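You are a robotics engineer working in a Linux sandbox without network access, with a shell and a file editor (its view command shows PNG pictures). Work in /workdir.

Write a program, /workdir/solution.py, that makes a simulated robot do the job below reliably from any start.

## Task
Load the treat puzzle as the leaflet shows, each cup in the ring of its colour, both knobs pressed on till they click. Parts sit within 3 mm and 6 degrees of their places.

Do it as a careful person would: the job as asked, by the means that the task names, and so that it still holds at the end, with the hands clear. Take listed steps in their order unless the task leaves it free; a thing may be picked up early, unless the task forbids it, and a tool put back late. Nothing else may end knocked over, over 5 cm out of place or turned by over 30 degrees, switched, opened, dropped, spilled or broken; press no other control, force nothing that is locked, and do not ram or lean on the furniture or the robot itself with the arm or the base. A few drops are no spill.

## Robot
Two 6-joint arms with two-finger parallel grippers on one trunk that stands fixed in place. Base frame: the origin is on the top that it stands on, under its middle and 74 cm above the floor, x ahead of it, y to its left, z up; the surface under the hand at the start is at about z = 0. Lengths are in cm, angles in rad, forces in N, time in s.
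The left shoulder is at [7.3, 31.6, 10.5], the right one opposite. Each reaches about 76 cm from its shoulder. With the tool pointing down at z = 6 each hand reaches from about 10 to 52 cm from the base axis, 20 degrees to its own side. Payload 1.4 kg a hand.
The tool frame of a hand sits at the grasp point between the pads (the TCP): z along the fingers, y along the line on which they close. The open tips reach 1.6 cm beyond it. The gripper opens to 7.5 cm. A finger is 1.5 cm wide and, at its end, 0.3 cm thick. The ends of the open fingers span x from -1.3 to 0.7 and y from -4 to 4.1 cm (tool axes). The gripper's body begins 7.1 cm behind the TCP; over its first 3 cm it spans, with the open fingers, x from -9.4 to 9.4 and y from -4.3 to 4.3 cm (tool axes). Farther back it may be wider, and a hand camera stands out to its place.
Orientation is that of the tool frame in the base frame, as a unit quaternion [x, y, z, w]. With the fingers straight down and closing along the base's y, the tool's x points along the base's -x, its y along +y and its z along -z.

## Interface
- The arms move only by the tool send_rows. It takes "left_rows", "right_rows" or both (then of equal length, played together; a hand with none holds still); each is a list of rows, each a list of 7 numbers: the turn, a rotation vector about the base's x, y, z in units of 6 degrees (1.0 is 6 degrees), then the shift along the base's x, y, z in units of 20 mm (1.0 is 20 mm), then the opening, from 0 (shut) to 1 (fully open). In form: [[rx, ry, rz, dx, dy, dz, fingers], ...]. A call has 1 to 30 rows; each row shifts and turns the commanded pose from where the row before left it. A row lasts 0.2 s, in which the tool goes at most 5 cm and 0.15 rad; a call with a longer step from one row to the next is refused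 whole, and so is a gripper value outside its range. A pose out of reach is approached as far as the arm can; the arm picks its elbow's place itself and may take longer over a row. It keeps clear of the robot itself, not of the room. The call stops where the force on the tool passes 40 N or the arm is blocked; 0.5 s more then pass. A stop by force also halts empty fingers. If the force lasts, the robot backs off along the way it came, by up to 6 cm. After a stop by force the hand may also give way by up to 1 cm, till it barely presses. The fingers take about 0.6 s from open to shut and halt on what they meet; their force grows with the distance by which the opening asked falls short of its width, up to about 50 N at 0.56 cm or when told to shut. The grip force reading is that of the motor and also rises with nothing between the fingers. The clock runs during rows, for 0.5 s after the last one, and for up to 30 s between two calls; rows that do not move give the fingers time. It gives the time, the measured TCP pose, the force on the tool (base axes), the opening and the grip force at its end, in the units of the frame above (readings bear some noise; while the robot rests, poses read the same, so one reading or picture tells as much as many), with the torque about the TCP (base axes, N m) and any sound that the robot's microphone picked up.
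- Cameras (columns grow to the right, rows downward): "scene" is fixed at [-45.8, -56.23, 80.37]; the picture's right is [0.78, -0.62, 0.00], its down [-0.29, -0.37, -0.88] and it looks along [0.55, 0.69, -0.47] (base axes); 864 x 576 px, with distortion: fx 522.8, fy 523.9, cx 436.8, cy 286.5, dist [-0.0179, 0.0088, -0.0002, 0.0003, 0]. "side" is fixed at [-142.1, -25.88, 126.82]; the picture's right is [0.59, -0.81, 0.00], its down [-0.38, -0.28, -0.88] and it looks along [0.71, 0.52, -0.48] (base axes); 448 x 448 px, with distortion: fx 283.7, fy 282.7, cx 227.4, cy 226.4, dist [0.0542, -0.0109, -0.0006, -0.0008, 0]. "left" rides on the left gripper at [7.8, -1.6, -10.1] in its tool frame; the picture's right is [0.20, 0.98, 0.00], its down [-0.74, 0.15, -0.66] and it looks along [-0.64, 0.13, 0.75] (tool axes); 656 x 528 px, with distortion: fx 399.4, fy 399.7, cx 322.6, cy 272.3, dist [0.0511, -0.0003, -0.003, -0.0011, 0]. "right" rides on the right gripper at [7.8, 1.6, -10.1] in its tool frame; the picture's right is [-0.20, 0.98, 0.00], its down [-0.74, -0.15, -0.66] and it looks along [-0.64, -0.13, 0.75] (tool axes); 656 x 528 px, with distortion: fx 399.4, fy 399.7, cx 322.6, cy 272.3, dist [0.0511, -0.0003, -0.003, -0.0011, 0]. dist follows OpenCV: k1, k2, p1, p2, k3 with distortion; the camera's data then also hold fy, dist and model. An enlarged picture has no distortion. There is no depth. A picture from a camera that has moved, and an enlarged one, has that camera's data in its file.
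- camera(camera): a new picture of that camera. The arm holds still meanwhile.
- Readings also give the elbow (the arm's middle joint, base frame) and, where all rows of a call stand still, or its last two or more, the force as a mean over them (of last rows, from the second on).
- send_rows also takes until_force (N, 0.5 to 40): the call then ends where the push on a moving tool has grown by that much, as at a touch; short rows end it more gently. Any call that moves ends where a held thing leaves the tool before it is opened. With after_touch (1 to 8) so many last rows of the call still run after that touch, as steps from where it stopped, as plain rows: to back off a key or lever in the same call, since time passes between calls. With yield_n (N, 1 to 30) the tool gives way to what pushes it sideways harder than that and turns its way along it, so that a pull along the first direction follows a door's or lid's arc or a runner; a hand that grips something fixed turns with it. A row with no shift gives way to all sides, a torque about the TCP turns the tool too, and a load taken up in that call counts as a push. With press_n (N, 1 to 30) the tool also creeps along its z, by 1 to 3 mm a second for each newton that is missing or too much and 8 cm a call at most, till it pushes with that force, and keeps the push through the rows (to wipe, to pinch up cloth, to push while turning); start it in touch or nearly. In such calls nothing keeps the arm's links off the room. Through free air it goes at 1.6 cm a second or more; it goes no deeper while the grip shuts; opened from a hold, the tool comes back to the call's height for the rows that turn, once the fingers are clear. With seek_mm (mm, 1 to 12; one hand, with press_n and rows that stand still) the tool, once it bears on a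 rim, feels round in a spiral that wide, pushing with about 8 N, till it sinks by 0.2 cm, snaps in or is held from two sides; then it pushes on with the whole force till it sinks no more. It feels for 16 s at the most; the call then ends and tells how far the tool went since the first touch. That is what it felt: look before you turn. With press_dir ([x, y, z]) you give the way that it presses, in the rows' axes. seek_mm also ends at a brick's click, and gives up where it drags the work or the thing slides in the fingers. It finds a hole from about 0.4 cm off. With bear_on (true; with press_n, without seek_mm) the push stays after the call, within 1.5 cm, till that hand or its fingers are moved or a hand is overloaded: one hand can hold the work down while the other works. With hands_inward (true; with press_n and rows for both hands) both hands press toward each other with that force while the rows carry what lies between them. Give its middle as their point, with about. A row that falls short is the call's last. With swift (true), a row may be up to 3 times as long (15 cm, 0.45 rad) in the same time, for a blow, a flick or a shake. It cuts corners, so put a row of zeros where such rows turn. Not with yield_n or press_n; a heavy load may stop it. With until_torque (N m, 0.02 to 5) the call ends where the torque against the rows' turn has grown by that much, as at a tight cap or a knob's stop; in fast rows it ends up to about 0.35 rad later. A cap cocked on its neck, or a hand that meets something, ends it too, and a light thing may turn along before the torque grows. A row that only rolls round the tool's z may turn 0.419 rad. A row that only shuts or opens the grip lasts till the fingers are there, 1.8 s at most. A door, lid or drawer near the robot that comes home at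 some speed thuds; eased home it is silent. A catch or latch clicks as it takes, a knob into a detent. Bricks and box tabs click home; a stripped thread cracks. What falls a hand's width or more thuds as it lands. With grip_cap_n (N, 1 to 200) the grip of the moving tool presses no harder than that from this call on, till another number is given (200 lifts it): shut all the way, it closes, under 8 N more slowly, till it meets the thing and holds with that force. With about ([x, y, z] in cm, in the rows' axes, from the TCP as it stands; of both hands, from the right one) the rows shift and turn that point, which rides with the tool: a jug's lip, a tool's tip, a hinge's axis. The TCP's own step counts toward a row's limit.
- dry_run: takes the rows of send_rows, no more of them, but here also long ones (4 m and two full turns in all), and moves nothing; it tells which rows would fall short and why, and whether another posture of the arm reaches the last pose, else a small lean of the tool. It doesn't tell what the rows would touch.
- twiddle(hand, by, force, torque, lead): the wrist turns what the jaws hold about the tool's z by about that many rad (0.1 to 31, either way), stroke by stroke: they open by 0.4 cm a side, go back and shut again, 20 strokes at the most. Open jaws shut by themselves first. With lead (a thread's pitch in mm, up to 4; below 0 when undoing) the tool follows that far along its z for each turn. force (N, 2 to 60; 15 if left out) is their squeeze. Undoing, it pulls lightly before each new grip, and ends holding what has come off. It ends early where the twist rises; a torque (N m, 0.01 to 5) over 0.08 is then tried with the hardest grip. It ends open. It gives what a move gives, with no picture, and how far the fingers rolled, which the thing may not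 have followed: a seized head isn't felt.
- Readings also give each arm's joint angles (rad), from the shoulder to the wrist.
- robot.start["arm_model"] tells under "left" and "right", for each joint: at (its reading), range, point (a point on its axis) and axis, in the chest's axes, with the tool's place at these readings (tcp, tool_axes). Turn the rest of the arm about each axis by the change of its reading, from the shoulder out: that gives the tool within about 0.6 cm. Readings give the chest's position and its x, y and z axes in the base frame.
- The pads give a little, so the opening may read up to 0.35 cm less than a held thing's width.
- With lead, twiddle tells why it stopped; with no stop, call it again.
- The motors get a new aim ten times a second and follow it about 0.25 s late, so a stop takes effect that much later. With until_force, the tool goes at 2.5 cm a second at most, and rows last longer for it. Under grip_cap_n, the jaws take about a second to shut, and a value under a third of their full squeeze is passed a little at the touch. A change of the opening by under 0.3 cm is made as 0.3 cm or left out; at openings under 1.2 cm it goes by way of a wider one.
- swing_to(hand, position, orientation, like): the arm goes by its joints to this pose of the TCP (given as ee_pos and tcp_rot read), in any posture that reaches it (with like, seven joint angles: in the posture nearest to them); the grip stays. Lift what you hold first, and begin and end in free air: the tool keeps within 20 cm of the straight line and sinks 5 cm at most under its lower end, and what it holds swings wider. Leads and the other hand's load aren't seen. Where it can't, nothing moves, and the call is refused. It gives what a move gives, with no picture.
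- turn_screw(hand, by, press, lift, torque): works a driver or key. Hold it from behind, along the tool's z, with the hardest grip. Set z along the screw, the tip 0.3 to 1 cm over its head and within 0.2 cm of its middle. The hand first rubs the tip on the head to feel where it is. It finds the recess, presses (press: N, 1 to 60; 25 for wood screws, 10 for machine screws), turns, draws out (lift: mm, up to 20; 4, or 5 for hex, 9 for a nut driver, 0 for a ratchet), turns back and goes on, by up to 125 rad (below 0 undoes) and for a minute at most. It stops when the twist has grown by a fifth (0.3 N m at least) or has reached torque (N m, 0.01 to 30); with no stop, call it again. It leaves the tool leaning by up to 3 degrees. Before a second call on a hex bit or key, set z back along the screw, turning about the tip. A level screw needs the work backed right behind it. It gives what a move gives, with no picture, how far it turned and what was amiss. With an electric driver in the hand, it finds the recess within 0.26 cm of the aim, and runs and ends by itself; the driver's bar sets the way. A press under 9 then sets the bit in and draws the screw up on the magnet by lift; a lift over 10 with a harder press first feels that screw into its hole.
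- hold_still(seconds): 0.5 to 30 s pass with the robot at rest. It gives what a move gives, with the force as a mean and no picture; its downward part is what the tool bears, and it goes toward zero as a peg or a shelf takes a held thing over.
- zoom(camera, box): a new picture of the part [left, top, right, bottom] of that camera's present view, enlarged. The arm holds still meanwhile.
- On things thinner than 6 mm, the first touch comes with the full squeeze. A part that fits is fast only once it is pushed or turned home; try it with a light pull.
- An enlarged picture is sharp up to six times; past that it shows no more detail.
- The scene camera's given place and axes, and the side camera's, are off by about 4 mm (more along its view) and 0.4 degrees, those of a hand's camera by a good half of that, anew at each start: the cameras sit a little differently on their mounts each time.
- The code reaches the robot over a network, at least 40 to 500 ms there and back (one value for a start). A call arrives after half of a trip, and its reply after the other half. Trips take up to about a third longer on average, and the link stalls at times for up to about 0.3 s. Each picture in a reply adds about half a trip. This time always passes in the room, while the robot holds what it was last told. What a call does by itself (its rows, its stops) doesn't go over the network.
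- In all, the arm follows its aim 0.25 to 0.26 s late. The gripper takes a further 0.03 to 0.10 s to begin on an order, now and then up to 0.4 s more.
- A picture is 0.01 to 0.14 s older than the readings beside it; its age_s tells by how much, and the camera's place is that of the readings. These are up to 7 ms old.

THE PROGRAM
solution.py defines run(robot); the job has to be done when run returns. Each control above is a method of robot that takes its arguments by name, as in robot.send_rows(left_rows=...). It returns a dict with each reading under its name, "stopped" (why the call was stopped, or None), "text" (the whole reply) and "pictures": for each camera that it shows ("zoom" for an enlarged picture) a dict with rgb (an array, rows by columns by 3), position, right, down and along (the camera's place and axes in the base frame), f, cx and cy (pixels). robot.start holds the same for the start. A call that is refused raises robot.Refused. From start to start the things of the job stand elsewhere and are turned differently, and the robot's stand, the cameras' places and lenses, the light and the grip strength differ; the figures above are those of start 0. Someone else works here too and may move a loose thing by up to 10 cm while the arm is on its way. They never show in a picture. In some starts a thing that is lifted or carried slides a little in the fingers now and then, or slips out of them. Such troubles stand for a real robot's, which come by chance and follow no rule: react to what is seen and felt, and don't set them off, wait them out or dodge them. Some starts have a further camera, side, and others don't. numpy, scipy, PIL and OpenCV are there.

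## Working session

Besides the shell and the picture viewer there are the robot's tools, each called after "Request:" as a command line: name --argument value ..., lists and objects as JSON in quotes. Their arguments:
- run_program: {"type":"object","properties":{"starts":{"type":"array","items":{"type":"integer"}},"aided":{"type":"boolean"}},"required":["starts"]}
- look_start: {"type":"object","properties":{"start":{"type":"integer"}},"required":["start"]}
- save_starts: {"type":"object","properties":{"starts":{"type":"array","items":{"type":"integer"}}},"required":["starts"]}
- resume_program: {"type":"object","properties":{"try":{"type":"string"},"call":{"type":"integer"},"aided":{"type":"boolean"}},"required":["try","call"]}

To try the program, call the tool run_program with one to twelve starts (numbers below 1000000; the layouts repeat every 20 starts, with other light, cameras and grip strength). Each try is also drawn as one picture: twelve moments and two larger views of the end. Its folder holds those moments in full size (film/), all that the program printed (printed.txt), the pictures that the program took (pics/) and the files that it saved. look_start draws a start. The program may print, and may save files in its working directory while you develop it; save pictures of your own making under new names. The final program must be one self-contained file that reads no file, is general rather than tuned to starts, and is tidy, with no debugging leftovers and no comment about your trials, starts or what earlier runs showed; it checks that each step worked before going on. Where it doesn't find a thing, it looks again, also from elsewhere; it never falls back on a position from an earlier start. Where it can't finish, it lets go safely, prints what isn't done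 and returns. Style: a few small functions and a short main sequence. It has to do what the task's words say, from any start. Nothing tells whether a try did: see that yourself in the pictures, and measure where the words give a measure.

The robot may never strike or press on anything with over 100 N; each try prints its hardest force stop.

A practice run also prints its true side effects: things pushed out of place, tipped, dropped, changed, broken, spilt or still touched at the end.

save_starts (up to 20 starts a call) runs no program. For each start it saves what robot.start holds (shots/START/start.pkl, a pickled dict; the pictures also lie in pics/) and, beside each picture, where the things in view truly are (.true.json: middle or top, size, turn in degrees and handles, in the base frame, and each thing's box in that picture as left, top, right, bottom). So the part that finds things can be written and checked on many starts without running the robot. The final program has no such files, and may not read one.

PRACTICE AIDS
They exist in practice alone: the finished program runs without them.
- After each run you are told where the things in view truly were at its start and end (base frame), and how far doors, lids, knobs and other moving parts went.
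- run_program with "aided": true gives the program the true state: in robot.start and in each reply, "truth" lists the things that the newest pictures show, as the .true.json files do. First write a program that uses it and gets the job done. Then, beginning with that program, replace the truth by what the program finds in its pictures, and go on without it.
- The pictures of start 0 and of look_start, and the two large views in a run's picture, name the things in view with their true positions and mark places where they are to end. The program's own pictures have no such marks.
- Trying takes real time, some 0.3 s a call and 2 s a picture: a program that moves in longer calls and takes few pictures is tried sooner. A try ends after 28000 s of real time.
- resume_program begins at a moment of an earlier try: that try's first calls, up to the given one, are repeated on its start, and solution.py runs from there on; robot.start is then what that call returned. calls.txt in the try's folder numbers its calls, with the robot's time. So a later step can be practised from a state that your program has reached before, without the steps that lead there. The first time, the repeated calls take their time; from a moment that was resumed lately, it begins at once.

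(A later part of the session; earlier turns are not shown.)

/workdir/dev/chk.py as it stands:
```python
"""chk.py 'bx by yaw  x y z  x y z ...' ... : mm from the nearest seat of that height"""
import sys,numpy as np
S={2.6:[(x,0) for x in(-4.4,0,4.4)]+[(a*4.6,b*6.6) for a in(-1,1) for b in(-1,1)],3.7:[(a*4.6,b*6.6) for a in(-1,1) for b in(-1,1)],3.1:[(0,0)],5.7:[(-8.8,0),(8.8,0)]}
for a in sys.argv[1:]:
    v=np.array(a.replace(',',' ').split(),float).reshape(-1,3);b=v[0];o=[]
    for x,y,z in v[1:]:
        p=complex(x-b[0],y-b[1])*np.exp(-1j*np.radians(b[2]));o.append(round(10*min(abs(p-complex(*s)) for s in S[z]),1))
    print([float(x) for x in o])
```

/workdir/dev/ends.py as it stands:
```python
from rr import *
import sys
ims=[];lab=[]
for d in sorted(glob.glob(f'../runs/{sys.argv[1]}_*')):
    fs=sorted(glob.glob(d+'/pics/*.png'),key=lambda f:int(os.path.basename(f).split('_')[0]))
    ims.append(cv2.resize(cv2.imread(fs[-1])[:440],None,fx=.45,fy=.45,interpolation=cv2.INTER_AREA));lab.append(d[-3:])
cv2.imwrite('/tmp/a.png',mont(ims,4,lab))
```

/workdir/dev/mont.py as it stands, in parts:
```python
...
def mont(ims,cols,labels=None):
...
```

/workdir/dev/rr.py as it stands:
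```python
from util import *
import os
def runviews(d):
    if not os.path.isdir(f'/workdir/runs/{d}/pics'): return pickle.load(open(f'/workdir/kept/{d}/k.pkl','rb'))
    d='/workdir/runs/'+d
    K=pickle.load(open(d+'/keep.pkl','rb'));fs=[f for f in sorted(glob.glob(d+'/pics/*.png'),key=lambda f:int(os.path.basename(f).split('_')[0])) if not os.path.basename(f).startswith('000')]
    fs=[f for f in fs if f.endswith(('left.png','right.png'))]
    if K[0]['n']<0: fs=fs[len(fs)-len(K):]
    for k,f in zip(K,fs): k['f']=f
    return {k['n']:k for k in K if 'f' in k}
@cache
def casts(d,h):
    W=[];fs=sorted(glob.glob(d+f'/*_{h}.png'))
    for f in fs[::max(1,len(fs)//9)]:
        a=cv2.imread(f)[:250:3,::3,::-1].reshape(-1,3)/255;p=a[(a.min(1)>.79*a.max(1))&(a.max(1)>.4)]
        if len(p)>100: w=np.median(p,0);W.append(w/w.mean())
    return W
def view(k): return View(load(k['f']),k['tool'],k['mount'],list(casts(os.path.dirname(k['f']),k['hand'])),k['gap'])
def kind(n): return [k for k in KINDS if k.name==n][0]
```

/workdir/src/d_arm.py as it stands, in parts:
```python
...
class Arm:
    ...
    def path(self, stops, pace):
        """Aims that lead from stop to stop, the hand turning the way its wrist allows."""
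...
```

Request:
run_program --starts '[701,703,704,710,712,716,718,719,700,707,714,709]'

```text
start 701: the program ran to its end; ended at 941 s after 614 calls; force stops 0; side effects: none; picture: runs/042_start701/film.png
truly, at the start (base frame, cm): puzzle base middle [23.8, 13.2, 2.9], turned 178.0 degrees; mint treat middle [39.1, 49.0, 1.6], turned 89.0 degrees; liver treat middle [30.0, 50.3, 1.6], turned 73.0 degrees; mint treat middle [35.3, 42.3, 1.6], turned -37.0 degrees; liver treat middle [43.5, 27.4, 0.8], turned 127.0 degrees; mint treat middle [28.0, 44.8, 1.6], turned -10.0 degrees; liver treat middle [29.4, 35.5, 1.6], turned -11.0 degrees; mint treat middle [23.3, 43.0, 1.6], turned -90.0 degrees; hiding cup middle [30.0, -9.0, 2.7], turned -90.0 degrees; hiding cup middle [30.2, -19.0, 2.7], turned -90.0 degrees; hiding cup middle [20.9, -13.1, 2.7], turned -25.0 degrees; hiding cup middle [10.3, -13.8, 1.9], turned 26.0 degrees; bone cover middle [38.3, -14.0, 2.1], turned -90.0 degrees; lock knob middle [20.6, 48.1, 2.1], turned 21.0 degrees; lock knob middle [21.1, 33.7, 2.1], turned -2.0 degrees; treat parts board middle [30.5, 43.0, 0.6], turned -90.0 degrees
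truly, at the end (base frame, cm): puzzle base middle [23.8, 13.2, 2.9], turned 178.0 degrees; mint treat middle [19.0, 6.7, 2.6], turned 40.0 degrees; liver treat middle [23.8, 13.2, 2.6], turned 10.0 degrees; mint treat middle [28.3, 6.4, 2.6], turned -11.0 degrees; liver treat middle [19.5, 13.3, 2.6], turned -176.0 degrees; mint treat middle [28.6, 19.6, 2.6], turned -148.0 degrees; liver treat middle [28.1, 13.0, 2.6], turned -149.0 degrees; mint treat middle [19.5, 19.9, 2.6], turned 148.0 degrees; hiding cup middle [28.1, 6.4, 3.7], turned -49.0 degrees; hiding cup middle [28.6, 19.7, 3.7], turned -45.0 degrees; hiding cup middle [19.5, 20.0, 3.7], turned -43.0 degrees; hiding cup middle [19.0, 6.7, 3.7], turned 70.0 degrees; bone cover middle [23.8, 13.2, 3.1], turned -1.0 degrees; lock knob middle [32.6, 12.9, 5.7], turned -175.0 degrees; lock knob middle [15.0, 13.4, 5.7], turned -94.0 degrees; treat parts board middle [30.5, 43.0, 0.6], turned -90.0 degrees
Setback: the red cup needs another grip
The puzzle is loaded.

start 703: the program ran to its end; ended at 849 s after 570 calls; force stops 0; side effects: none; picture: runs/042_start703/film.png
truly, at the start (base frame, cm): puzzle base middle [30.0, 14.5, 2.9], turned -90.0 degrees; mint treat middle [35.9, 41.3, 1.6], turned 2.0 degrees; liver treat middle [41.2, 35.3, 1.6], turned -122.0 degrees; mint treat middle [43.8, 28.7, 0.8], turned -153.0 degrees; liver treat middle [32.8, 48.7, 1.6], turned 14.0 degrees; mint treat middle [40.8, 41.4, 1.6], turned 145.0 degrees; liver treat middle [32.0, 37.1, 1.6], turned 92.0 degrees; mint treat middle [25.0, 44.7, 1.6], turned 92.0 degrees; hiding cup middle [30.5, -10.9, 2.7], turned -92.0 degrees; hiding cup middle [30.4, -20.9, 2.7], turned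 -92.0 degrees; hiding cup middle [22.7, -10.6, 2.7], turned -92.0 degrees; hiding cup middle [12.5, -15.8, 1.9], turned 179.0 degrees; bone cover middle [38.7, -16.1, 2.1], turned -92.0 degrees; lock knob middle [30.6, 43.5, 2.1], turned -77.0 degrees; lock knob middle [23.2, 39.8, 2.1], turned -126.0 degrees; treat parts board middle [30.5, 43.0, 0.6], turned -90.0 degrees
truly, at the end (base frame, cm): puzzle base middle [30.0, 14.5, 2.9], turned -90.0 degrees; mint treat middle [23.5, 19.1, 2.6], turned -45.0 degrees; liver treat middle [30.1, 10.1, 2.6], turned -64.0 degrees; mint treat middle [36.6, 9.9, 2.6], turned -20.0 degrees; liver treat middle [30.0, 14.5, 2.6], turned -63.0 degrees; mint treat middle [36.5, 19.1, 2.6], turned 9.0 degrees; liver treat middle [30.0, 18.9, 2.6], turned 30.0 degrees; mint treat middle [23.4, 10.0, 2.6], turned 76.0 degrees; hiding cup middle [36.5, 19.1, 3.7], turned -63.0 degrees; hiding cup middle [23.4, 19.0, 3.7], turned -48.0 degrees; hiding cup middle [23.3, 9.9, 3.7], turned -19.0 degrees; hiding cup middle [36.5, 9.8, 3.7], turned -152.0 degrees; bone cover middle [30.0, 14.5, 3.1], turned -90.0 degrees; lock knob middle [30.0, 5.7, 5.7], turned -49.0 degrees; lock knob middle [30.0, 23.3, 5.7], turned 128.0 degrees; treat parts board middle [30.5, 43.0, 0.6], turned -90.0 degrees
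The puzzle is loaded.

start 704: the program ran to its end; ended at 1745 s after 1116 calls; force stops 0; side effects: none; picture: runs/042_start704/film.png
truly, at the start (base frame, cm): puzzle base middle [34.3, 14.3, 2.9], turned 84.0 degrees; mint treat middle [38.9, 50.8, 1.6], turned 50.0 degrees; liver treat middle [40.0, 44.6, 1.6], turned 42.0 degrees; mint treat middle [32.9, 42.7, 1.6], turned -112.0 degrees; liver treat middle [27.9, 48.9, 1.6], turned -63.0 degrees; mint treat middle [27.9, 40.7, 1.6], turned 61.0 degrees; liver treat middle [35.7, 34.9, 1.6], turned -46.0 degrees; mint treat middle [23.4, 43.0, 1.6], turned -86.0 degrees; hiding cup middle [29.5, -6.4, 2.7], turned 160.0 degrees; hiding cup middle [32.8, -23.8, 2.7], turned -73.0 degrees; hiding cup middle [10.1, -12.6, 1.9], turned -60.0 degrees; hiding cup middle [23.8, -14.9, 2.7], turned -71.0 degrees; bone cover middle [39.6, -15.2, 2.1], turned -85.0 degrees; lock knob middle [21.3, 52.0, 2.1], turned -13.0 degrees; lock knob middle [21.7, 38.3, 2.1], turned -30.0 degrees; treat parts board middle [30.6, 43.5, 0.6], turned -86.0 degrees
truly, at the end (base frame, cm): puzzle base middle [34.3, 14.3, 2.9], turned 84.0 degrees; mint treat middle [28.1, 19.5, 2.6], turned -67.0 degrees; liver treat middle [34.4, 14.3, 2.6], turned -70.0 degrees; mint treat middle [41.3, 18.2, 2.6], turned 108.0 degrees; liver treat middle [34.7, 18.6, 2.6], turned 172.0 degrees; mint treat middle [40.4, 9.1, 2.6], turned 101.0 degrees; liver treat middle [33.9, 9.9, 2.6], turned 17.0 degrees; mint treat middle [27.2, 10.3, 2.6], turned -121.0 degrees; hiding cup middle [27.2, 10.4, 3.7], turned -129.0 degrees; hiding cup middle [40.3, 9.0, 3.7], turned -66.0 degrees; hiding cup middle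 [41.3, 18.2, 3.7], turned 56.0 degrees; hiding cup middle [28.1, 19.5, 3.7], turned 12.0 degrees; bone cover middle [34.2, 14.3, 3.1], turned -96.0 degrees; lock knob middle [33.4, 5.5, 5.7], turned -108.0 degrees; lock knob middle [35.2, 23.1, 5.7], turned -156.0 degrees; treat parts board middle [30.6, 43.5, 0.6], turned -86.0 degrees
Setback: the liver treat has slipped
Setback: the mint treat has slipped
Setback: the purple cup has slipped
Setback: the purple cup is not where it was seen
Setback: the purple cup is not where it was seen
Setback: the purple cup needs another grip
Setback: the purple cup is not where it was seen
Setback: the purple cup needs another grip
Setback: the purple cup is not where it was seen
Setback: the purple cup is not where it was seen
Setback: the purple cup needs another grip
Setback: the purple cup needs another grip
Setback: the purple cup is not where it was seen
Setback: the purple cup is not where it was seen
Setback: the purple cup is not where it was seen
Setback: the purple cup needs another grip
Setback: something is in the hand's way
The puzzle is loaded.

start 710: the program ran to its end; ended at 838 s after 628 calls; force stops 0; side effects: none; picture: runs/042_start710/film.png
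truly, at the start (base frame, cm): puzzle base middle [29.5, 9.6, 2.9], turned 18.0 degrees; mint treat middle [40.0, 47.8, 1.6], turned -147.0 degrees; liver treat middle [35.2, 44.8, 1.6], turned -7.0 degrees; mint treat middle [20.8, 35.6, 1.6], turned 55.0 degrees; liver treat middle [27.7, 30.1, 1.6], turned -104.0 degrees; mint treat middle [32.4, 39.4, 1.6], turned -145.0 degrees; liver treat middle [32.3, 33.2, 1.6], turned 10.0 degrees; mint treat middle [37.4, 36.5, 1.6], turned 9.0 degrees; hiding cup middle [26.4, -13.8, 2.7], turned 148.0 degrees; hiding cup middle [30.7, -26.6, 2.7], turned -91.0 degrees; hiding cup middle [12.4, -16.5, 1.9], turned -105.0 degrees; hiding cup middle [23.0, -23.5, 2.7], turned -1.0 degrees; bone cover middle [38.9, -21.8, 2.1], turned -91.0 degrees; lock knob middle [25.6, 44.3, 2.1], turned -70.0 degrees; lock knob middle [27.3, 35.3, 2.1], turned 124.0 degrees; cup parts board middle [31.1, -21.6, 0.6], turned -91.0 degrees
truly, at the end (base frame, cm): puzzle base middle [29.5, 9.6, 2.9], turned 18.0 degrees; liver treat middle [33.6, 11.0, 2.6], turned -167.0 degrees; liver treat middle [25.3, 8.2, 2.6], turned -115.0 degrees; mint treat middle [27.1, 1.9, 2.6], turned -112.0 degrees; liver treat middle [29.4, 9.6, 2.6], turned -32.0 degrees; mint treat middle [23.0, 14.5, 2.6], turned -48.0 degrees; hiding cup middle [23.0, 14.5, 3.7], turned 168.0 degrees; hiding cup middle [27.1, 1.8, 3.7], turned -26.0 degrees; hiding cup middle [35.8, 4.6, 3.7], turned -39.0 degrees; hiding cup middle [31.8, 17.3, 3.7], turned -103.0 degrees; bone cover middle [29.5, 9.6, 3.1], turned -162.0 degrees; lock knob middle [37.8, 12.2, 5.7], turned -142.0 degrees; lock knob middle [21.1, 6.9, 5.7], turned 96.0 degrees; treat parts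 board middle [30.2, 37.7, 0.6], turned -88.0 degrees; cup parts board middle [31.1, -21.6, 0.6], turned -91.0 degrees
The puzzle is loaded.

start 712: the program ran to its end; ended at 935 s after 607 calls; force stops 0; side effects: none; picture: runs/042_start712/film.png
truly, at the start (base frame, cm): puzzle base middle [31.3, 3.9, 2.9], turned -94.0 degrees; mint treat middle [38.7, 42.3, 1.6], turned -121.0 degrees; liver treat middle [30.9, 25.5, 1.6], turned -177.0 degrees; mint treat middle [25.8, 22.8, 1.6], turned -115.0 degrees; liver treat middle [41.2, 33.3, 1.6], turned 113.0 degrees; liver treat middle [17.2, 18.7, 0.8], turned -91.0 degrees; mint treat middle [36.7, 25.6, 1.6], turned 72.0 degrees; hiding cup middle [31.2, -19.0, 2.7], turned -90.0 degrees; hiding cup middle [31.0, -26.4, 2.7], turned 53.0 degrees; hiding cup middle [12.7, -16.9, 1.9], turned 175.0 degrees; hiding cup middle [23.3, -14.9, 2.7], turned 136.0 degrees; bone cover middle [39.5, -24.0, 2.1], turned -90.0 degrees; lock knob middle [23.8, 38.1, 2.1], turned 83.0 degrees; lock knob middle [25.6, 29.0, 2.1], turned 175.0 degrees; cup parts board middle [31.7, -24.0, 0.6], turned -90.0 degrees; treat parts board middle [30.5, 33.0, 0.6], turned -90.0 degrees
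truly, at the end (base frame, cm): puzzle base middle [31.3, 3.9, 2.9], turned -94.0 degrees; mint treat middle [38.1, 8.0, 2.6], turned 133.0 degrees; hiding cup middle [38.1, 8.1, 3.7], turned 101.0 degrees; hiding cup middle [24.9, 9.0, 3.7], turned 64.0 degrees; hiding cup middle [24.3, -0.3, 3.7], turned 156.0 degrees; hiding cup middle [37.5, -1.2, 3.7], turned 132.0 degrees; bone cover middle [31.3, 3.9, 3.1], turned -94.0 degrees; lock knob middle [30.7, -4.9, 5.7], turned 16.0 degrees; lock knob middle [31.9, 12.7, 5.7], turned 97.0 degrees; treat parts board middle [30.4, 32.9, 0.6], turned -90.0 degrees; cup parts board middle [31.7, -24.0, 0.6], turned -90.0 degrees; mane ring middle [21.3, -50.7, -18.6], turned -90.0 degrees; poodle neck middle [33.0, -51.3, -17.6], turned -90.0 degrees; head parts board middle [30.5, -42.5, -19.6], turned -90.0 degrees; tail pompon middle [40.5, -45.5, -18.4], turned -90.0 degrees
Setback: the mint treat has moved
The puzzle is loaded.

start 716: the program ran to its end; ended at 938 s after 632 calls; force stops 0; side effects: none; picture: runs/042_start716/film.png
truly, at the start (base frame, cm): puzzle base middle [30.4, -0.6, 2.9], turned 166.0 degrees; mint treat middle [37.1, 36.4, 1.6], turned -86.0 degrees; liver treat middle [41.3, 24.1, 1.6], turned 129.0 degrees; mint treat middle [36.8, 19.7, 1.6], turned 89.0 degrees; liver treat middle [28.7, 29.8, 1.6], turned 148.0 degrees; mint treat middle [30.1, 25.0, 1.6], turned 38.0 degrees; liver treat middle [31.4, 20.6, 1.6], turned -86.0 degrees; mint treat middle [23.4, 27.9, 1.6], turned -86.0 degrees; hiding cup middle [28.9, -25.8, 2.7], turned -80.0 degrees; hiding cup middle [30.4, -39.0, 2.7], turned -171.0 degrees; hiding cup middle [21.1, -24.5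, 2.7], turned 102.0 degrees; hiding cup middle [23.1, -37.0, 2.7], turned -80.0 degrees; bone cover middle [37.9, -29.3, 2.1], turned -80.0 degrees; lock knob middle [22.7, 35.3, 2.1], turned -86.0 degrees; lock knob middle [22.1, 19.6, 2.1], turned 39.0 degrees; cup parts board middle [30.3, -30.7, 0.6], turned -80.0 degrees
truly, at the end (base frame, cm): puzzle base middle [30.4, -0.6, 2.9], turned 166.0 degrees; mint treat middle [27.5, 7.0, 2.6], turned -161.0 degrees; liver treat middle [26.1, 0.5, 2.6], turned 99.0 degrees; mint treat middle [36.4, 4.6, 2.6], turned 14.0 degrees; liver treat middle [30.5, -0.7, 2.6], turned 102.0 degrees; mint treat middle [24.4, -5.9, 2.6], turned 89.0 degrees; liver treat middle [34.6, -1.6, 2.6], turned -102.0 degrees; mint treat middle [33.3, -8.2, 2.6], turned -11.0 degrees; hiding cup middle [33.3, -8.2, 3.7], turned -6.0 degrees; hiding cup middle [36.4, 4.6, 3.7], turned -113.0 degrees; hiding cup middle [27.6, 6.8, 3.7], turned 161.0 degrees; hiding cup middle [24.3, -5.9, 3.7], turned 9.0 degrees; bone cover middle [30.3, -0.6, 3.1], turned -14.0 degrees; lock knob middle [21.8, 1.5, 5.7], turned -176.0 degrees; lock knob middle [38.9, -2.8, 5.7], turned -7.0 degrees; cup parts board middle [30.3, -30.7, 0.6], turned -80.0 degrees
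Setback: the mint treat has slipped
The puzzle is loaded.

start 718: the program ran to its end; ended at 1047 s after 633 calls; force stops 0; side effects: none; picture: runs/042_start718/film.png
truly, at the start (base frame, cm): puzzle base middle [33.2, 3.5, 2.9], turned -92.0 degrees; mint treat middle [41.2, 35.0, 1.6], turned 13.0 degrees; liver treat middle [34.7, 30.0, 1.6], turned 23.0 degrees; mint treat middle [39.6, 25.5, 1.6], turned 165.0 degrees; liver treat middle [35.9, 37.6, 1.6], turned 132.0 degrees; mint treat middle [23.1, 32.4, 1.6], turned -160.0 degrees; liver treat middle [23.5, 18.0, 0.8], turned 98.0 degrees; mint treat middle [28.6, 23.0, 1.6], turned 16.0 degrees; hiding cup middle [27.2, -15.9, 2.7], turned -106.0 degrees; hiding cup middle [24.9, -33.1, 2.7], turned 5.0 degrees; hiding cup middle [13.7, -22.9, 1.9], turned 108.0 degrees; hiding cup middle [14.4, -15.3, 1.9], turned 60.0 degrees; bone cover middle [38.3, -24.0, 2.1], turned -90.0 degrees; lock knob middle [23.1, 40.5, 2.1], turned -90.0 degrees; lock knob middle [34.3, 22.4, 2.1], turned 67.0 degrees; treat parts board middle [30.5, 33.0, 0.6], turned -90.0 degrees
truly, at the end (base frame, cm): puzzle base middle [33.2, 3.5, 2.9], turned -92.0 degrees; mint treat middle [40.0, 7.9, 2.6], turned -35.0 degrees; liver treat middle [33.3, 7.8, 2.6], turned -61.0 degrees; mint treat middle [26.5, -0.8, 2.6], turned 161.0 degrees; liver treat middle [33.1, 3.7, 2.6], turned 54.0 degrees; mint treat middle [39.6, -1.4, 2.6], turned 106.0 degrees; liver treat middle [33.1, -0.9, 2.6], turned -125.0 degrees; mint treat middle [26.7, 8.4, 2.6], turned -18.0 degrees; hiding cup middle [40.0, 7.9, 3.7], turned -79.0 degrees; hiding cup middle [26.7, 8.3, 3.7], turned 60.0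 degrees; hiding cup middle [26.4, -0.8, 3.7], turned 119.0 degrees; hiding cup middle [39.6, -1.3, 3.7], turned 162.0 degrees; bone cover middle [33.2, 3.5, 3.1], turned -92.0 degrees; lock knob middle [32.8, -5.3, 5.7], turned 177.0 degrees; lock knob middle [33.5, 12.3, 5.7], turned 33.0 degrees; treat parts board middle [30.5, 33.0, 0.6], turned -90.0 degrees
Setback: the liver treat has slipped
Setback: the liver treat needs another grip
The puzzle is loaded.

start 719: the program ran to its end; ended at 883 s after 565 calls; force stops 0; side effects: none; picture: runs/042_start719/film.png
truly, at the start (base frame, cm): puzzle base middle [32.8, 13.0, 2.9], turned -89.0 degrees; mint treat middle [36.1, 51.4, 1.6], turned -153.0 degrees; liver treat middle [40.6, 46.3, 1.6], turned -55.0 degrees; mint treat middle [35.8, 39.0, 1.6], turned -47.0 degrees; liver treat middle [30.5, 50.0, 1.6], turned -90.0 degrees; mint treat middle [27.1, 28.3, 0.8], turned -85.0 degrees; liver treat middle [28.1, 34.9, 1.6], turned -164.0 degrees; mint treat middle [23.3, 43.0, 1.6], turned -90.0 degrees; hiding cup middle [28.7, -12.1, 2.7], turned 42.0 degrees; hiding cup middle [30.3, -19.4, 2.7], turned -95.0 degrees; hiding cup middle [7.5, -14.9, 1.9], turned 113.0 degrees; hiding cup middle [22.5, -18.7, 2.7], turned -95.0 degrees; bone cover middle [38.8, -15.2, 2.1], turned -95.0 degrees; lock knob middle [21.9, 49.1, 2.1], turned -33.0 degrees; lock knob middle [20.3, 35.4, 2.1], turned 82.0 degrees; treat parts board middle [30.5, 43.0, 0.6], turned -90.0 degrees
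truly, at the end (base frame, cm): puzzle base middle [32.8, 13.0, 2.9], turned -89.0 degrees; mint treat middle [39.4, 8.6, 2.6], turned 146.0 degrees; liver treat middle [32.9, 8.7, 2.6], turned -11.0 degrees; mint treat middle [39.3, 17.7, 2.6], turned -122.0 degrees; liver treat middle [32.8, 13.0, 2.6], turned 179.0 degrees; mint treat middle [26.4, 8.4, 2.6], turned -131.0 degrees; liver treat middle [32.8, 17.4, 2.6], turned 135.0 degrees; mint treat middle [26.1, 17.5, 2.6], turned -151.0 degrees; hiding cup middle [39.3, 17.8, 3.7], turned 69.0 degrees; hiding cup middle [26.1, 17.4, 3.7], turned -68.0 degrees; hiding cup middle [26.2, 8.3, 3.7], turned 110.0 degrees; hiding cup middle [39.5, 8.5, 3.7], turned 39.0 degrees; bone cover middle [32.8, 13.0, 3.1], turned -89.0 degrees; lock knob middle [32.6, 21.8, 5.7], turned -155.0 degrees; lock knob middle [33.0, 4.2, 5.7], turned 3.0 degrees; treat parts board middle [30.5, 43.0, 0.6], turned -90.0 degrees
Setback: the mint treat has moved
The puzzle is loaded.

start 700: the program ran to its end; ended at 960 s after 711 calls; force stops 0; side effects: none; picture: runs/042_start700/film.png
truly, at the start (base frame, cm): puzzle base middle [31.4, 13.5, 2.9], turned -168.0 degrees; mint treat middle [36.6, 50.8, 1.6], turned 28.0 degrees; liver treat middle [23.8, 51.2, 1.6], turned 75.0 degrees; mint treat middle [20.4, 42.2, 1.6], turned -16.0 degrees; liver treat middle [27.1, 35.2, 1.6], turned 59.0 degrees; mint treat middle [30.6, 52.5, 1.6], turned -38.0 degrees; liver treat middle [37.0, 34.3, 1.6], turned -103.0 degrees; mint treat middle [25.6, 43.2, 1.6], turned -128.0 degrees; hiding cup middle [30.1, -12.0, 2.7], turned -90.0 degrees; hiding cup middle [29.3, -18.4, 2.7], turned -13.0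 degrees; hiding cup middle [8.9, -7.2, 1.9], turned 41.0 degrees; hiding cup middle [13.3, -20.2, 1.9], turned 121.0 degrees; bone cover middle [38.4, -17.1, 2.1], turned -90.0 degrees; lock knob middle [41.8, 48.9, 2.1], turned 153.0 degrees; lock knob middle [21.5, 35.3, 2.1], turned 82.0 degrees; treat parts board middle [30.7, 43.3, 0.6], turned -95.0 degrees
truly, at the end (base frame, cm): puzzle base middle [31.4, 13.5, 2.9], turned -168.0 degrees; mint treat middle [28.3, 6.1, 2.6], turned 38.0 degrees; liver treat middle [31.3, 13.6, 2.6], turned 26.0 degrees; mint treat middle [25.5, 19.0, 2.6], turned -96.0 degrees; liver treat middle [35.7, 14.4, 2.6], turned -65.0 degrees; mint treat middle [37.3, 8.1, 2.6], turned -28.0 degrees; liver treat middle [27.1, 12.6, 2.6], turned -108.0 degrees; mint treat middle [34.4, 21.0, 2.6], turned 107.0 degrees; hiding cup middle [37.2, 8.2, 3.7], turned 101.0 degrees; hiding cup middle [34.4, 21.0, 3.7], turned -17.0 degrees; hiding cup middle [25.5, 19.1, 3.7], turned 126.0 degrees; hiding cup middle [28.3, 6.1, 3.7], turned 58.0 degrees; bone cover middle [31.4, 13.6, 3.1], turned -168.0 degrees; lock knob middle [22.8, 11.7, 5.7], turned 88.0 degrees; lock knob middle [40.0, 15.4, 5.7], turned -86.0 degrees; treat parts board middle [30.7, 43.3, 0.6], turned -95.0 degrees
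Setback: the red cup needs another grip
Setback: the red cup needs another grip
The puzzle is loaded.

start 707: the program ran to its end; ended at 769 s after 571 calls; force stops 0; side effects: none; picture: runs/042_start707/film.png
truly, at the start (base frame, cm): puzzle base middle [29.3, 15.5, 2.9], turned 9.0 degrees; mint treat middle [35.8, 49.2, 1.6], turned 23.0 degrees; liver treat middle [37.4, 39.8, 1.6], turned 114.0 degrees; mint treat middle [32.6, 32.4, 1.6], turned 6.0 degrees; liver treat middle [31.0, 49.4, 1.6], turned -86.0 degrees; mint treat middle [26.9, 39.0, 1.6], turned -48.0 degrees; liver treat middle [23.0, 44.0, 1.6], turned 15.0 degrees; mint treat middle [37.3, 44.2, 1.6], turned -165.0 degrees; hiding cup middle [27.8, -9.0, 2.7], turned -124.0 degrees; hiding cup middle [31.2, -18.2, 2.7], turned -93.0 degrees; hiding cup middle [11.7, -16.6, 1.9], turned 133.0 degrees; hiding cup middle [14.5, -6.5, 1.9], turned -177.0 degrees; bone cover middle [39.5, -13.6, 2.1], turned -93.0 degrees; lock knob middle [23.6, 49.4, 2.1], turned -86.0 degrees; lock knob middle [26.4, 31.6, 2.1], turned 122.0 degrees; treat parts board middle [31.5, 42.4, 0.6], turned -86.0 degrees
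truly, at the end (base frame, cm): puzzle base middle [29.3, 15.5, 2.9], turned 9.0 degrees; mint treat middle [33.0, 22.7, 2.6], turned -104.0 degrees; liver treat middle [33.7, 16.1, 2.6], turned 46.0 degrees; mint treat middle [25.7, 8.3, 2.6], turned 44.0 degrees; liver treat middle [29.4, 15.5, 2.6], turned -138.0 degrees; mint treat middle [34.8, 9.7, 2.6], turned -10.0 degrees; liver treat middle [25.0, 14.9, 2.6], turned -83.0 degrees; mint treat middle [23.7, 21.4, 2.6], turned 127.0 degrees; hiding cup middle [23.7, 21.4, 3.7], turned -116.0 degrees; hiding cup middle [25.7, 8.2, 3.7], turned -57.0 degrees; hiding cup middle [34.9, 9.5, 3.7], turned -23.0 degrees; hiding cup middle [32.8, 22.7, 3.7], turned 177.0 degrees; bone cover middle [29.3, 15.5, 3.1], turned -171.0 degrees; lock knob middle [20.6, 14.2, 5.7], turned -154.0 degrees; lock knob middle [38.0, 16.8, 5.7], turned -6.0 degrees; treat parts board middle [31.5, 42.4, 0.6], turned -86.0 degrees
The puzzle is loaded.

start 714: the program ran to its end; ended at 1020 s after 817 calls; force stops 0; side effects: none; picture: runs/042_start714/film.png
truly, at the start (base frame, cm): puzzle base middle [24.4, 28.0, 2.9], turned -178.0 degrees; mint treat middle [39.8, 62.8, 1.6], turned -146.0 degrees; liver treat middle [40.5, 53.0, 1.6], turned 48.0 degrees; mint treat middle [41.5, 36.0, 0.8], turned -46.0 degrees; liver treat middle [20.0, 62.5, 1.6], turned 163.0 degrees; mint treat middle [32.6, 47.3, 1.6], turned -101.0 degrees; liver treat middle [35.7, 57.3, 1.6], turned 8.0 degrees; mint treat middle [21.0, 52.4, 1.6], turned 173.0 degrees; hiding cup middle [20.3, 11.2, 1.9], turned -152.0 degrees; hiding cup middle [32.0, -6.1, 2.7], turned 10.0 degrees; hiding cup middle [9.3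, 1.4, 1.9], turned -25.0 degrees; hiding cup middle [7.4, -9.8, 1.9], turned 66.0 degrees; bone cover middle [39.3, -2.7, 2.1], turned -87.0 degrees; lock knob middle [25.0, 61.6, 2.1], turned -118.0 degrees; lock knob middle [26.4, 43.6, 2.1], turned -27.0 degrees; treat parts board middle [31.4, 53.7, 0.6], turned -86.0 degrees
truly, at the end (base frame, cm): puzzle base middle [24.4, 28.0, 2.9], turned -178.0 degrees; mint treat middle [29.3, 21.5, 2.6], turned -46.0 degrees; hiding cup middle [29.3, 21.6, 3.7], turned -16.0 degrees; hiding cup middle [28.7, 34.9, 3.7], turned 88.0 degrees; hiding cup middle [19.6, 34.5, 3.7], turned 7.0 degrees; hiding cup middle [20.1, 21.2, 3.7], turned -66.0 degrees; bone cover middle [24.4, 28.0, 3.1], turned 2.0 degrees; lock knob middle [15.6, 27.7, 5.7], turned -161.0 degrees; lock knob middle [33.2, 28.4, 5.7], turned -159.0 degrees; treat parts board middle [31.3, 53.7, 0.6], turned -86.0 degrees; head parts board middle [30.5, -22.5, -19.6], turned -90.0 degrees; puzzle leaflet middle [59.2, 18.2, 13.3], turned -87.0 degrees; cup parts board middle [31.5, -3.2, 0.6], turned -87.0 degrees
Setback: the bone has slipped
The puzzle is loaded.

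start 709: the program ran to its end; ended at 792 s after 567 calls; force stops 0; side effects: none; picture: runs/042_start709/film.png
truly, at the start (base frame, cm): puzzle base middle [21.6, 10.0, 2.9], turned -178.0 degrees; mint treat middle [37.7, 43.4, 1.6], turned -89.0 degrees; liver treat middle [40.3, 35.8, 1.6], turned -156.0 degrees; mint treat middle [32.2, 39.4, 1.6], turned -100.0 degrees; liver treat middle [21.1, 30.5, 1.6], turned 8.0 degrees; mint treat middle [34.0, 32.4, 1.6], turned -3.0 degrees; liver treat middle [21.2, 43.8, 1.6], turned -100.0 degrees; mint treat middle [20.5, 37.5, 1.6], turned -124.0 degrees; hiding cup middle [29.0, -11.4, 2.7], turned -47.0 degrees; hiding cup middle [32.2, -26.1, 2.7], turned 177.0 degrees; hiding cup middle [4.0, -11.0, 1.9], turned -53.0 degrees; hiding cup middle [22.0, -14.0, 2.7], turned -178.0 degrees; bone cover middle [39.1, -17.5, 2.1], turned -88.0 degrees; lock knob middle [26.5, 25.8, 2.1], turned 55.0 degrees; lock knob middle [20.4, 25.0, 2.1], turned 159.0 degrees; treat parts board middle [30.8, 35.7, 0.6], turned -89.0 degrees
truly, at the end (base frame, cm): puzzle base middle [21.6, 10.0, 2.9], turned -178.0 degrees; mint treat middle [17.2, 3.3, 2.6], turned 139.0 degrees; liver treat middle [17.2, 10.0, 2.6], turned 117.0 degrees; mint treat middle [16.9, 16.5, 2.6], turned -157.0 degrees; liver treat middle [26.0, 10.2, 2.6], turned -138.0 degrees; mint treat middle [26.1, 16.7, 2.6], turned -105.0 degrees; mint treat middle [26.5, 3.6, 2.6], turned -136.0 degrees; hiding cup middle [26.4, 3.6, 3.7], turned 0.0 degrees; hiding cup middle [26.0, 16.7, 3.7], turned -135.0 degrees; hiding cup middle [16.9, 16.5, 3.7], turned 39.0 degrees; hiding cup middle [17.1, 3.2, 3.7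], turned -147.0 degrees; bone cover middle [21.7, 10.0, 3.1], turned -178.0 degrees; lock knob middle [30.4, 10.3, 5.7], turned -62.0 degrees; lock knob middle [12.8, 9.8, 5.7], turned 87.0 degrees; treat parts board middle [30.8, 35.7, 0.6], turned -89.0 degrees; cup parts board middle [31.3, -17.8, 0.6], turned -88.0 degrees
The puzzle is loaded.
```

```bash
cd /workdir/dev; cp /tmp/a.png /tmp/e41.png; ls ../runs/042_start704; head -c 600 ../runs/042_start704/log.txt; echo; grep -c . ../runs/042_start704/log.txt; grep -l "truly, at the end" -r ../runs/042_start704 | head; python3 ends.py 042
```

```text
calls.txt
film
film.png
pics
printed.txt
solution.py

head: cannot open '../runs/042_start704/log.txt' for reading: No such file or directory
grep: ../runs/042_start704/log.txt: No such file or directory
```

View /tmp/a.png

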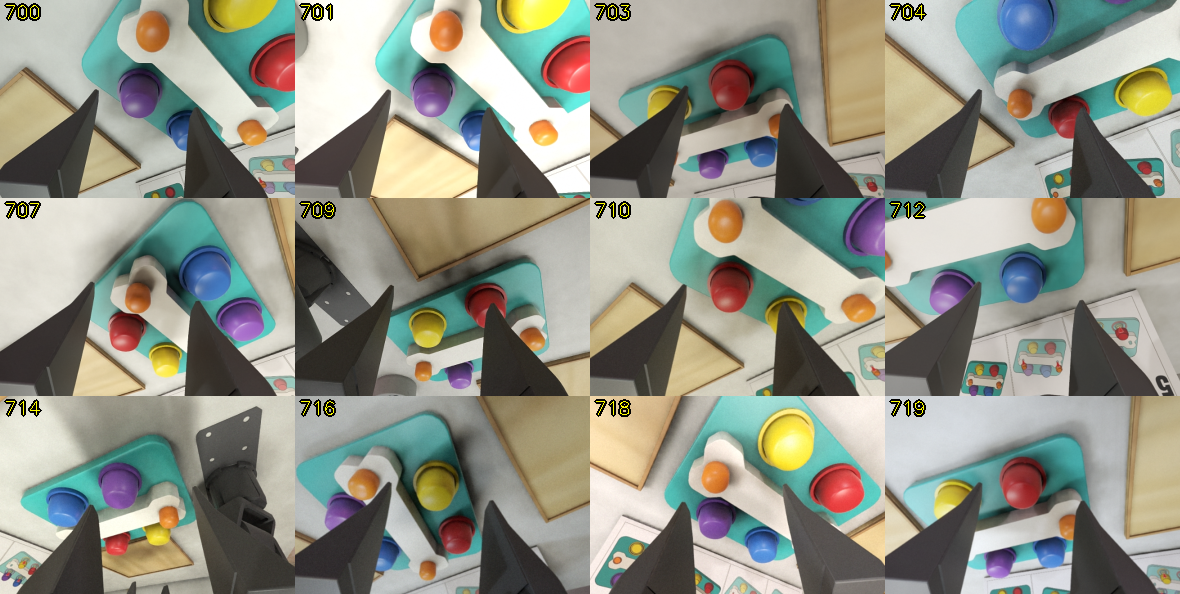

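```bash
cd /workdir/dev; python3 chk.py \
"23.8 13.2 178 19.0 6.7 2.6 23.8 13.2 2.6 28.3 6.4 2.6 19.5 13.3 2.6 28.6 19.6 2.6 28.1 13.0 2.6 19.5 19.9 2.6 28.1 6.4 3.7 28.6 19.7 3.7 19.5 20.0 3.7 19.0 6.7 3.7 23.8 13.2 3.1 32.6 12.9 5.7 15.0 13.4 5.7" \
"30.0 14.5 -90 23.5 19.1 2.6 30.1 10.1 2.6 36.6 9.9 2.6 30.0 14.5 2.6 36.5 19.1 2.6 30.0 18.9 2.6 23.4 10.0 2.6 36.5 19.1 3.7 23.4 19.0 3.7 23.3 9.9 3.7 36.5 9.8 3.7 30.0 14.5 3.1 30.0 5.7 5.7 30.0 23.3 5.7" \
"34.3 14.3 84 28.1 19.5 2.6 34.4 14.3 2.6 41.3 18.2 2.6 34.7 18.6 2.6 40.4 9.1 2.6 33.9 9.9 2.6 27.2 10.3 2.6 27.2 10.4 3.7 40.3 9.0 3.7 41.3 18.2 3.7 28.1 19.5 3.7 34.2 14.3 3.1 33.4 5.5 5.7 35.2 23.1 5.7" \
"29.5 9.6 18 33.6 11.0 2.6 25.3 8.2 2.6 27.1 1.9 2.6 29.4 9.6 2.6 23.0 14.5 2.6 23.0 14.5 3.7 27.1 1.8 3.7 35.8 4.6 3.7 31.8 17.3 3.7 29.5 9.6 3.1 37.8 12.2 5.7 21.1 6.9 5.7" \
"31.3 3.9 -94 38.1 8.0 2.6 38.1 8.1 3.7 24.9 9.0 3.7 24.3 -0.3 3.7 37.5 -1.2 3.7 31.3 3.9 3.1 30.7 -4.9 5.7 31.9 12.7 5.7" \
"30.4 -0.6 166 27.5 7.0 2.6 26.1 0.5 2.6 36.4 4.6 2.6 30.5 -0.7 2.6 24.4 -5.9 2.6 34.6 -1.6 2.6 33.3 -8.2 2.6 33.3 -8.2 3.7 36.4 4.6 3.7 27.6 6.8 3.7 24.3 -5.9 3.7 30.3 -0.6 3.1 21.8 1.5 5.7 38.9 -2.8 5.7" \
"33.2 3.5 -92 40.0 7.9 2.6 33.3 7.8 2.6 26.5 -0.8 2.6 33.1 3.7 2.6 39.6 -1.4 2.6 33.1 -0.9 2.6 26.7 8.4 2.6 40.0 7.9 3.7 26.7 8.3 3.7 26.4 -0.8 3.7 39.6 -1.3 3.7 33.2 3.5 3.1 32.8 -5.3 5.7 33.5 12.3 5.7" \
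"32.8 13.0 -89 39.4 8.6 2.6 32.9 8.7 2.6 39.3 17.7 2.6 32.8 13.0 2.6 26.4 8.4 2.6 32.8 17.4 2.6 26.1 17.5 2.6 39.3 17.8 3.7 26.1 17.4 3.7 26.2 8.3 3.7 39.5 8.5 3.7 32.8 13.0 3.1 32.6 21.8 5.7 33.0 4.2 5.7" \
"31.4 13.5 -168 28.3 6.1 2.6 31.3 13.6 2.6 25.5 19.0 2.6 35.7 14.4 2.6 37.3 8.1 2.6 27.1 12.6 2.6 34.4 21.0 2.6 37.2 8.2 3.7 34.4 21.0 3.7 25.5 19.1 3.7 28.3 6.1 3.7 31.4 13.6 3.1 22.8 11.7 5.7 40.0 15.4 5.7" \
"29.3 15.5 9 33.0 22.7 2.6 33.7 16.1 2.6 25.7 8.3 2.6 29.4 15.5 2.6 34.8 9.7 2.6 25.0 14.9 2.6 23.7 21.4 2.6 23.7 21.4 3.7 25.7 8.2 3.7 34.9 9.5 3.7 32.8 22.7 3.7 29.3 15.5 3.1 20.6 14.2 5.7 38.0 16.8 5.7" \
"24.4 28.0 -178 29.3 21.5 2.6 29.3 21.6 3.7 28.7 34.9 3.7 19.6 34.5 3.7 20.1 21.2 3.7 24.4 28.0 3.1 15.6 27.7 5.7 33.2 28.4 5.7" \
"21.6 10.0 -178 17.2 3.3 2.6 17.2 10.0 2.6 16.9 16.5 2.6 26.0 10.2 2.6 26.1 16.7 2.6 26.5 3.6 2.6 26.4 3.6 3.7 26.0 16.7 3.7 16.9 16.5 3.7 17.1 3.2 3.7 21.7 10.0 3.1 30.4 10.3 5.7 12.8 9.8 5.7"
cut -c1-150 ../runs/042_start704/calls.txt | awk 'NR<4'; grep -c . ../runs/042_start704/calls.txt; ls ../runs/042_start704/pics/*.png | sed 's/.*\///' | sort -n | tr '\n' ' ' | sed 's/.png//g; s/_left/L/g; s/_right/R/g'; cat show.py
```

```text
[0.7, 0.0, 1.4, 1.1, 0.4, 1.1, 0.9, 0.8, 0.7, 0.8, 0.7, 0.0, 0.1, 1.1]
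[1.0, 1.0, 0.0, 0.0, 1.0, 0.0, 1.0, 1.0, 1.0, 1.0, 1.4, 0.0, 0.0, 0.0]
[1.3, 1.0, 0.5, 1.0, 0.7, 0.6, 1.3, 0.6, 0.9, 0.5, 1.3, 1.0, 0.5, 0.5]
[0.9, 0.4, 0.6, 1.0, 1.0, 1.0, 1.2, 1.8, 0.4, 0.0, 1.4, 0.4]
[1.1, 1.3, 1.5, 1.2, 0.8, 0.0, 0.3, 0.3]
[0.9, 0.5, 1.1, 1.4, 0.6, 0.9, 0.9, 0.9, 1.1, 1.3, 0.4, 1.0, 0.7, 0.8]
[0.5, 1.1, 0.9, 2.2, 0.8, 0.5, 1.0, 0.5, 0.7, 0.8, 0.4, 0.0, 0.9, 0.1]
[1.2, 1.0, 0.2, 0.0, 1.6, 0.8, 0.3, 0.9, 0.9, 0.8, 0.3, 0.0, 0.5, 0.5]
[0.3, 1.4, 0.3, 0.2, 1.0, 0.2, 1.5, 2.1, 1.5, 1.0, 0.3, 1.0, 0.3, 0.7]
[1.9, 1.0, 1.0, 1.0, 0.8, 1.0, 1.0, 1.0, 1.1, 2.0, 0.4, 0.0, 0.8, 0.8]
[1.0, 0.8, 1.6, 0.7, 0.8, 0.0, 0.1, 0.9]
[0.7, 1.5, 1.4, 0.5, 1.4, 0.8, 0.4, 0.7, 1.4, 1.4, 1.0, 0.1, 1.1]
1 0.9 s swing_to
2 1.8 s swing_to
3 4.5 s send_rows
1116
000L 000R 000_scene 000_side 007L 013R 018L 023L 027L 029L 040L 045L 052L 055L 064L 068L 070L 075L 080L 084L 090L 092L 101L 105L 111L 118L 123L 132L 136L 140L 144L 150L 153L 162L 168L 175L 181L 186L 190L 194L 198L 201L 208L 213L 215L 221L 225L 230L 234L 236L 243L 248L 252L 259L 264L 268L 273L 275L 282L 287L 293L 298L 302L 306L 310L 315L 318L 328L 332L 336L 338L 344L 347L 350L 355L 359L 362L 365L 368L 371L 374L 378L 381L 385R 397R 401R 403R 425R 430L 433L 436L 441R 449R 452R 458R 461R 468R 474R 480R 486R 492R 499R 502R 519R 523R 528R 532R 534R 540R 551R 557R 562R 566R 570L 573L 576L 580L 583L 586L 589L 593R 598L 603L 605L 613L 617L 619L 624L 628L 633L 640L 643L 649L 653L 660L 665L 669L 674R 681R 683R 696R 701L 705L 708L 711L 714L 718R 721R 727L 731L 734L 739R 743R 748L 752L 756L 759L 763R 767L 771R 775R 779R 784L 789L 793R 797L 800L 804R 809L 813L 816L 819L 824R 828L 832R 836R 840R 845L 849L 852L 856R 861L 864L 868R 873L 877L 881L 885L 888L 891L 895R 900L 904R 909L 913L 916L 919L 923R 927L 931R 935R 939R 944R 951R 956R 977R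 981R 986R 989R 1008R 1013L 1016L 1022L 1031L 1036L 1040L 1045L 1049L 1053L 1058L 1061L 1067L 1070L 1095L 1099L 1102L 1104L 1110L 1115L 1136L 1141L 1143L 1149L 1152L 1156L 1174L 1177L """show.py RUN cols n n n ... -> /tmp/a.png"""
from rr import *
import sys
R=runviews(sys.argv[1]);ns=[int(a) for a in sys.argv[3:]]
cv2.imwrite('/tmp/a.png',mont([bgr(view(R[n]))[:430] for n in ns],int(sys.argv[2]),ns))
```

```bash
cd /workdir/dev; cat rr.py | head -60; cat > raw.py <<'E'
"""raw.py RUN cols scale n n n ... -> /tmp/a.png"""
from rr import *
import sys
d=glob.glob(f'../runs/{sys.argv[1]}*')[0];s=float(sys.argv[3]);ims=[];lab=[]
for n in sys.argv[4:]:
    f=glob.glob(f'{d}/pics/{int(n):03d}_*.png')[0]
    ims.append(cv2.resize(cv2.imread(f)[:440],None,fx=s,fy=s,interpolation=cv2.INTER_AREA));lab.append(os.path.basename(f)[:-4])
cv2.imwrite('/tmp/a.png',mont(ims,int(sys.argv[2]),lab))
E
python3 raw.py 042_start704 6 0.4 660 665 669 674 681 683 696 701 705 708 711 714 718 721 727 731 734 739 743 748 752 756 759 763 767 771 775 779 784 789 793 797 800 804 809 813
```

```text
from util import *
import os
def runviews(d):
    if not os.path.isdir(f'/workdir/runs/{d}/pics'): return pickle.load(open(f'/workdir/kept/{d}/k.pkl','rb'))
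    d='/workdir/runs/'+d
    K=pickle.load(open(d+'/keep.pkl','rb'));fs=[f for f in sorted(glob.glob(d+'/pics/*.png'),key=lambda f:int(os.path.basename(f).split('_')[0])) if not os.path.basename(f).startswith('000')]
    fs=[f for f in fs if f.endswith(('left.png','right.png'))]
    if K[0]['n']<0: fs=fs[len(fs)-len(K):]
    for k,f in zip(K,fs): k['f']=f
    return {k['n']:k for k in K if 'f' in k}
@cache
def casts(d,h):
    W=[];fs=sorted(glob.glob(d+f'/*_{h}.png'))
    for f in fs[::max(1,len(fs)//9)]:
        a=cv2.imread(f)[:250:3,::3,::-1].reshape(-1,3)/255;p=a[(a.min(1)>.79*a.max(1))&(a.max(1)>.4)]
        if len(p)>100: w=np.median(p,0);W.append(w/w.mean())
    return W
def view(k): return View(load(k['f']),k['tool'],k['mount'],list(casts(os.path.dirname(k['f']),k['hand'])),k['gap'])
def kind(n): return [k for k in KINDS if k.name==n][0]
```

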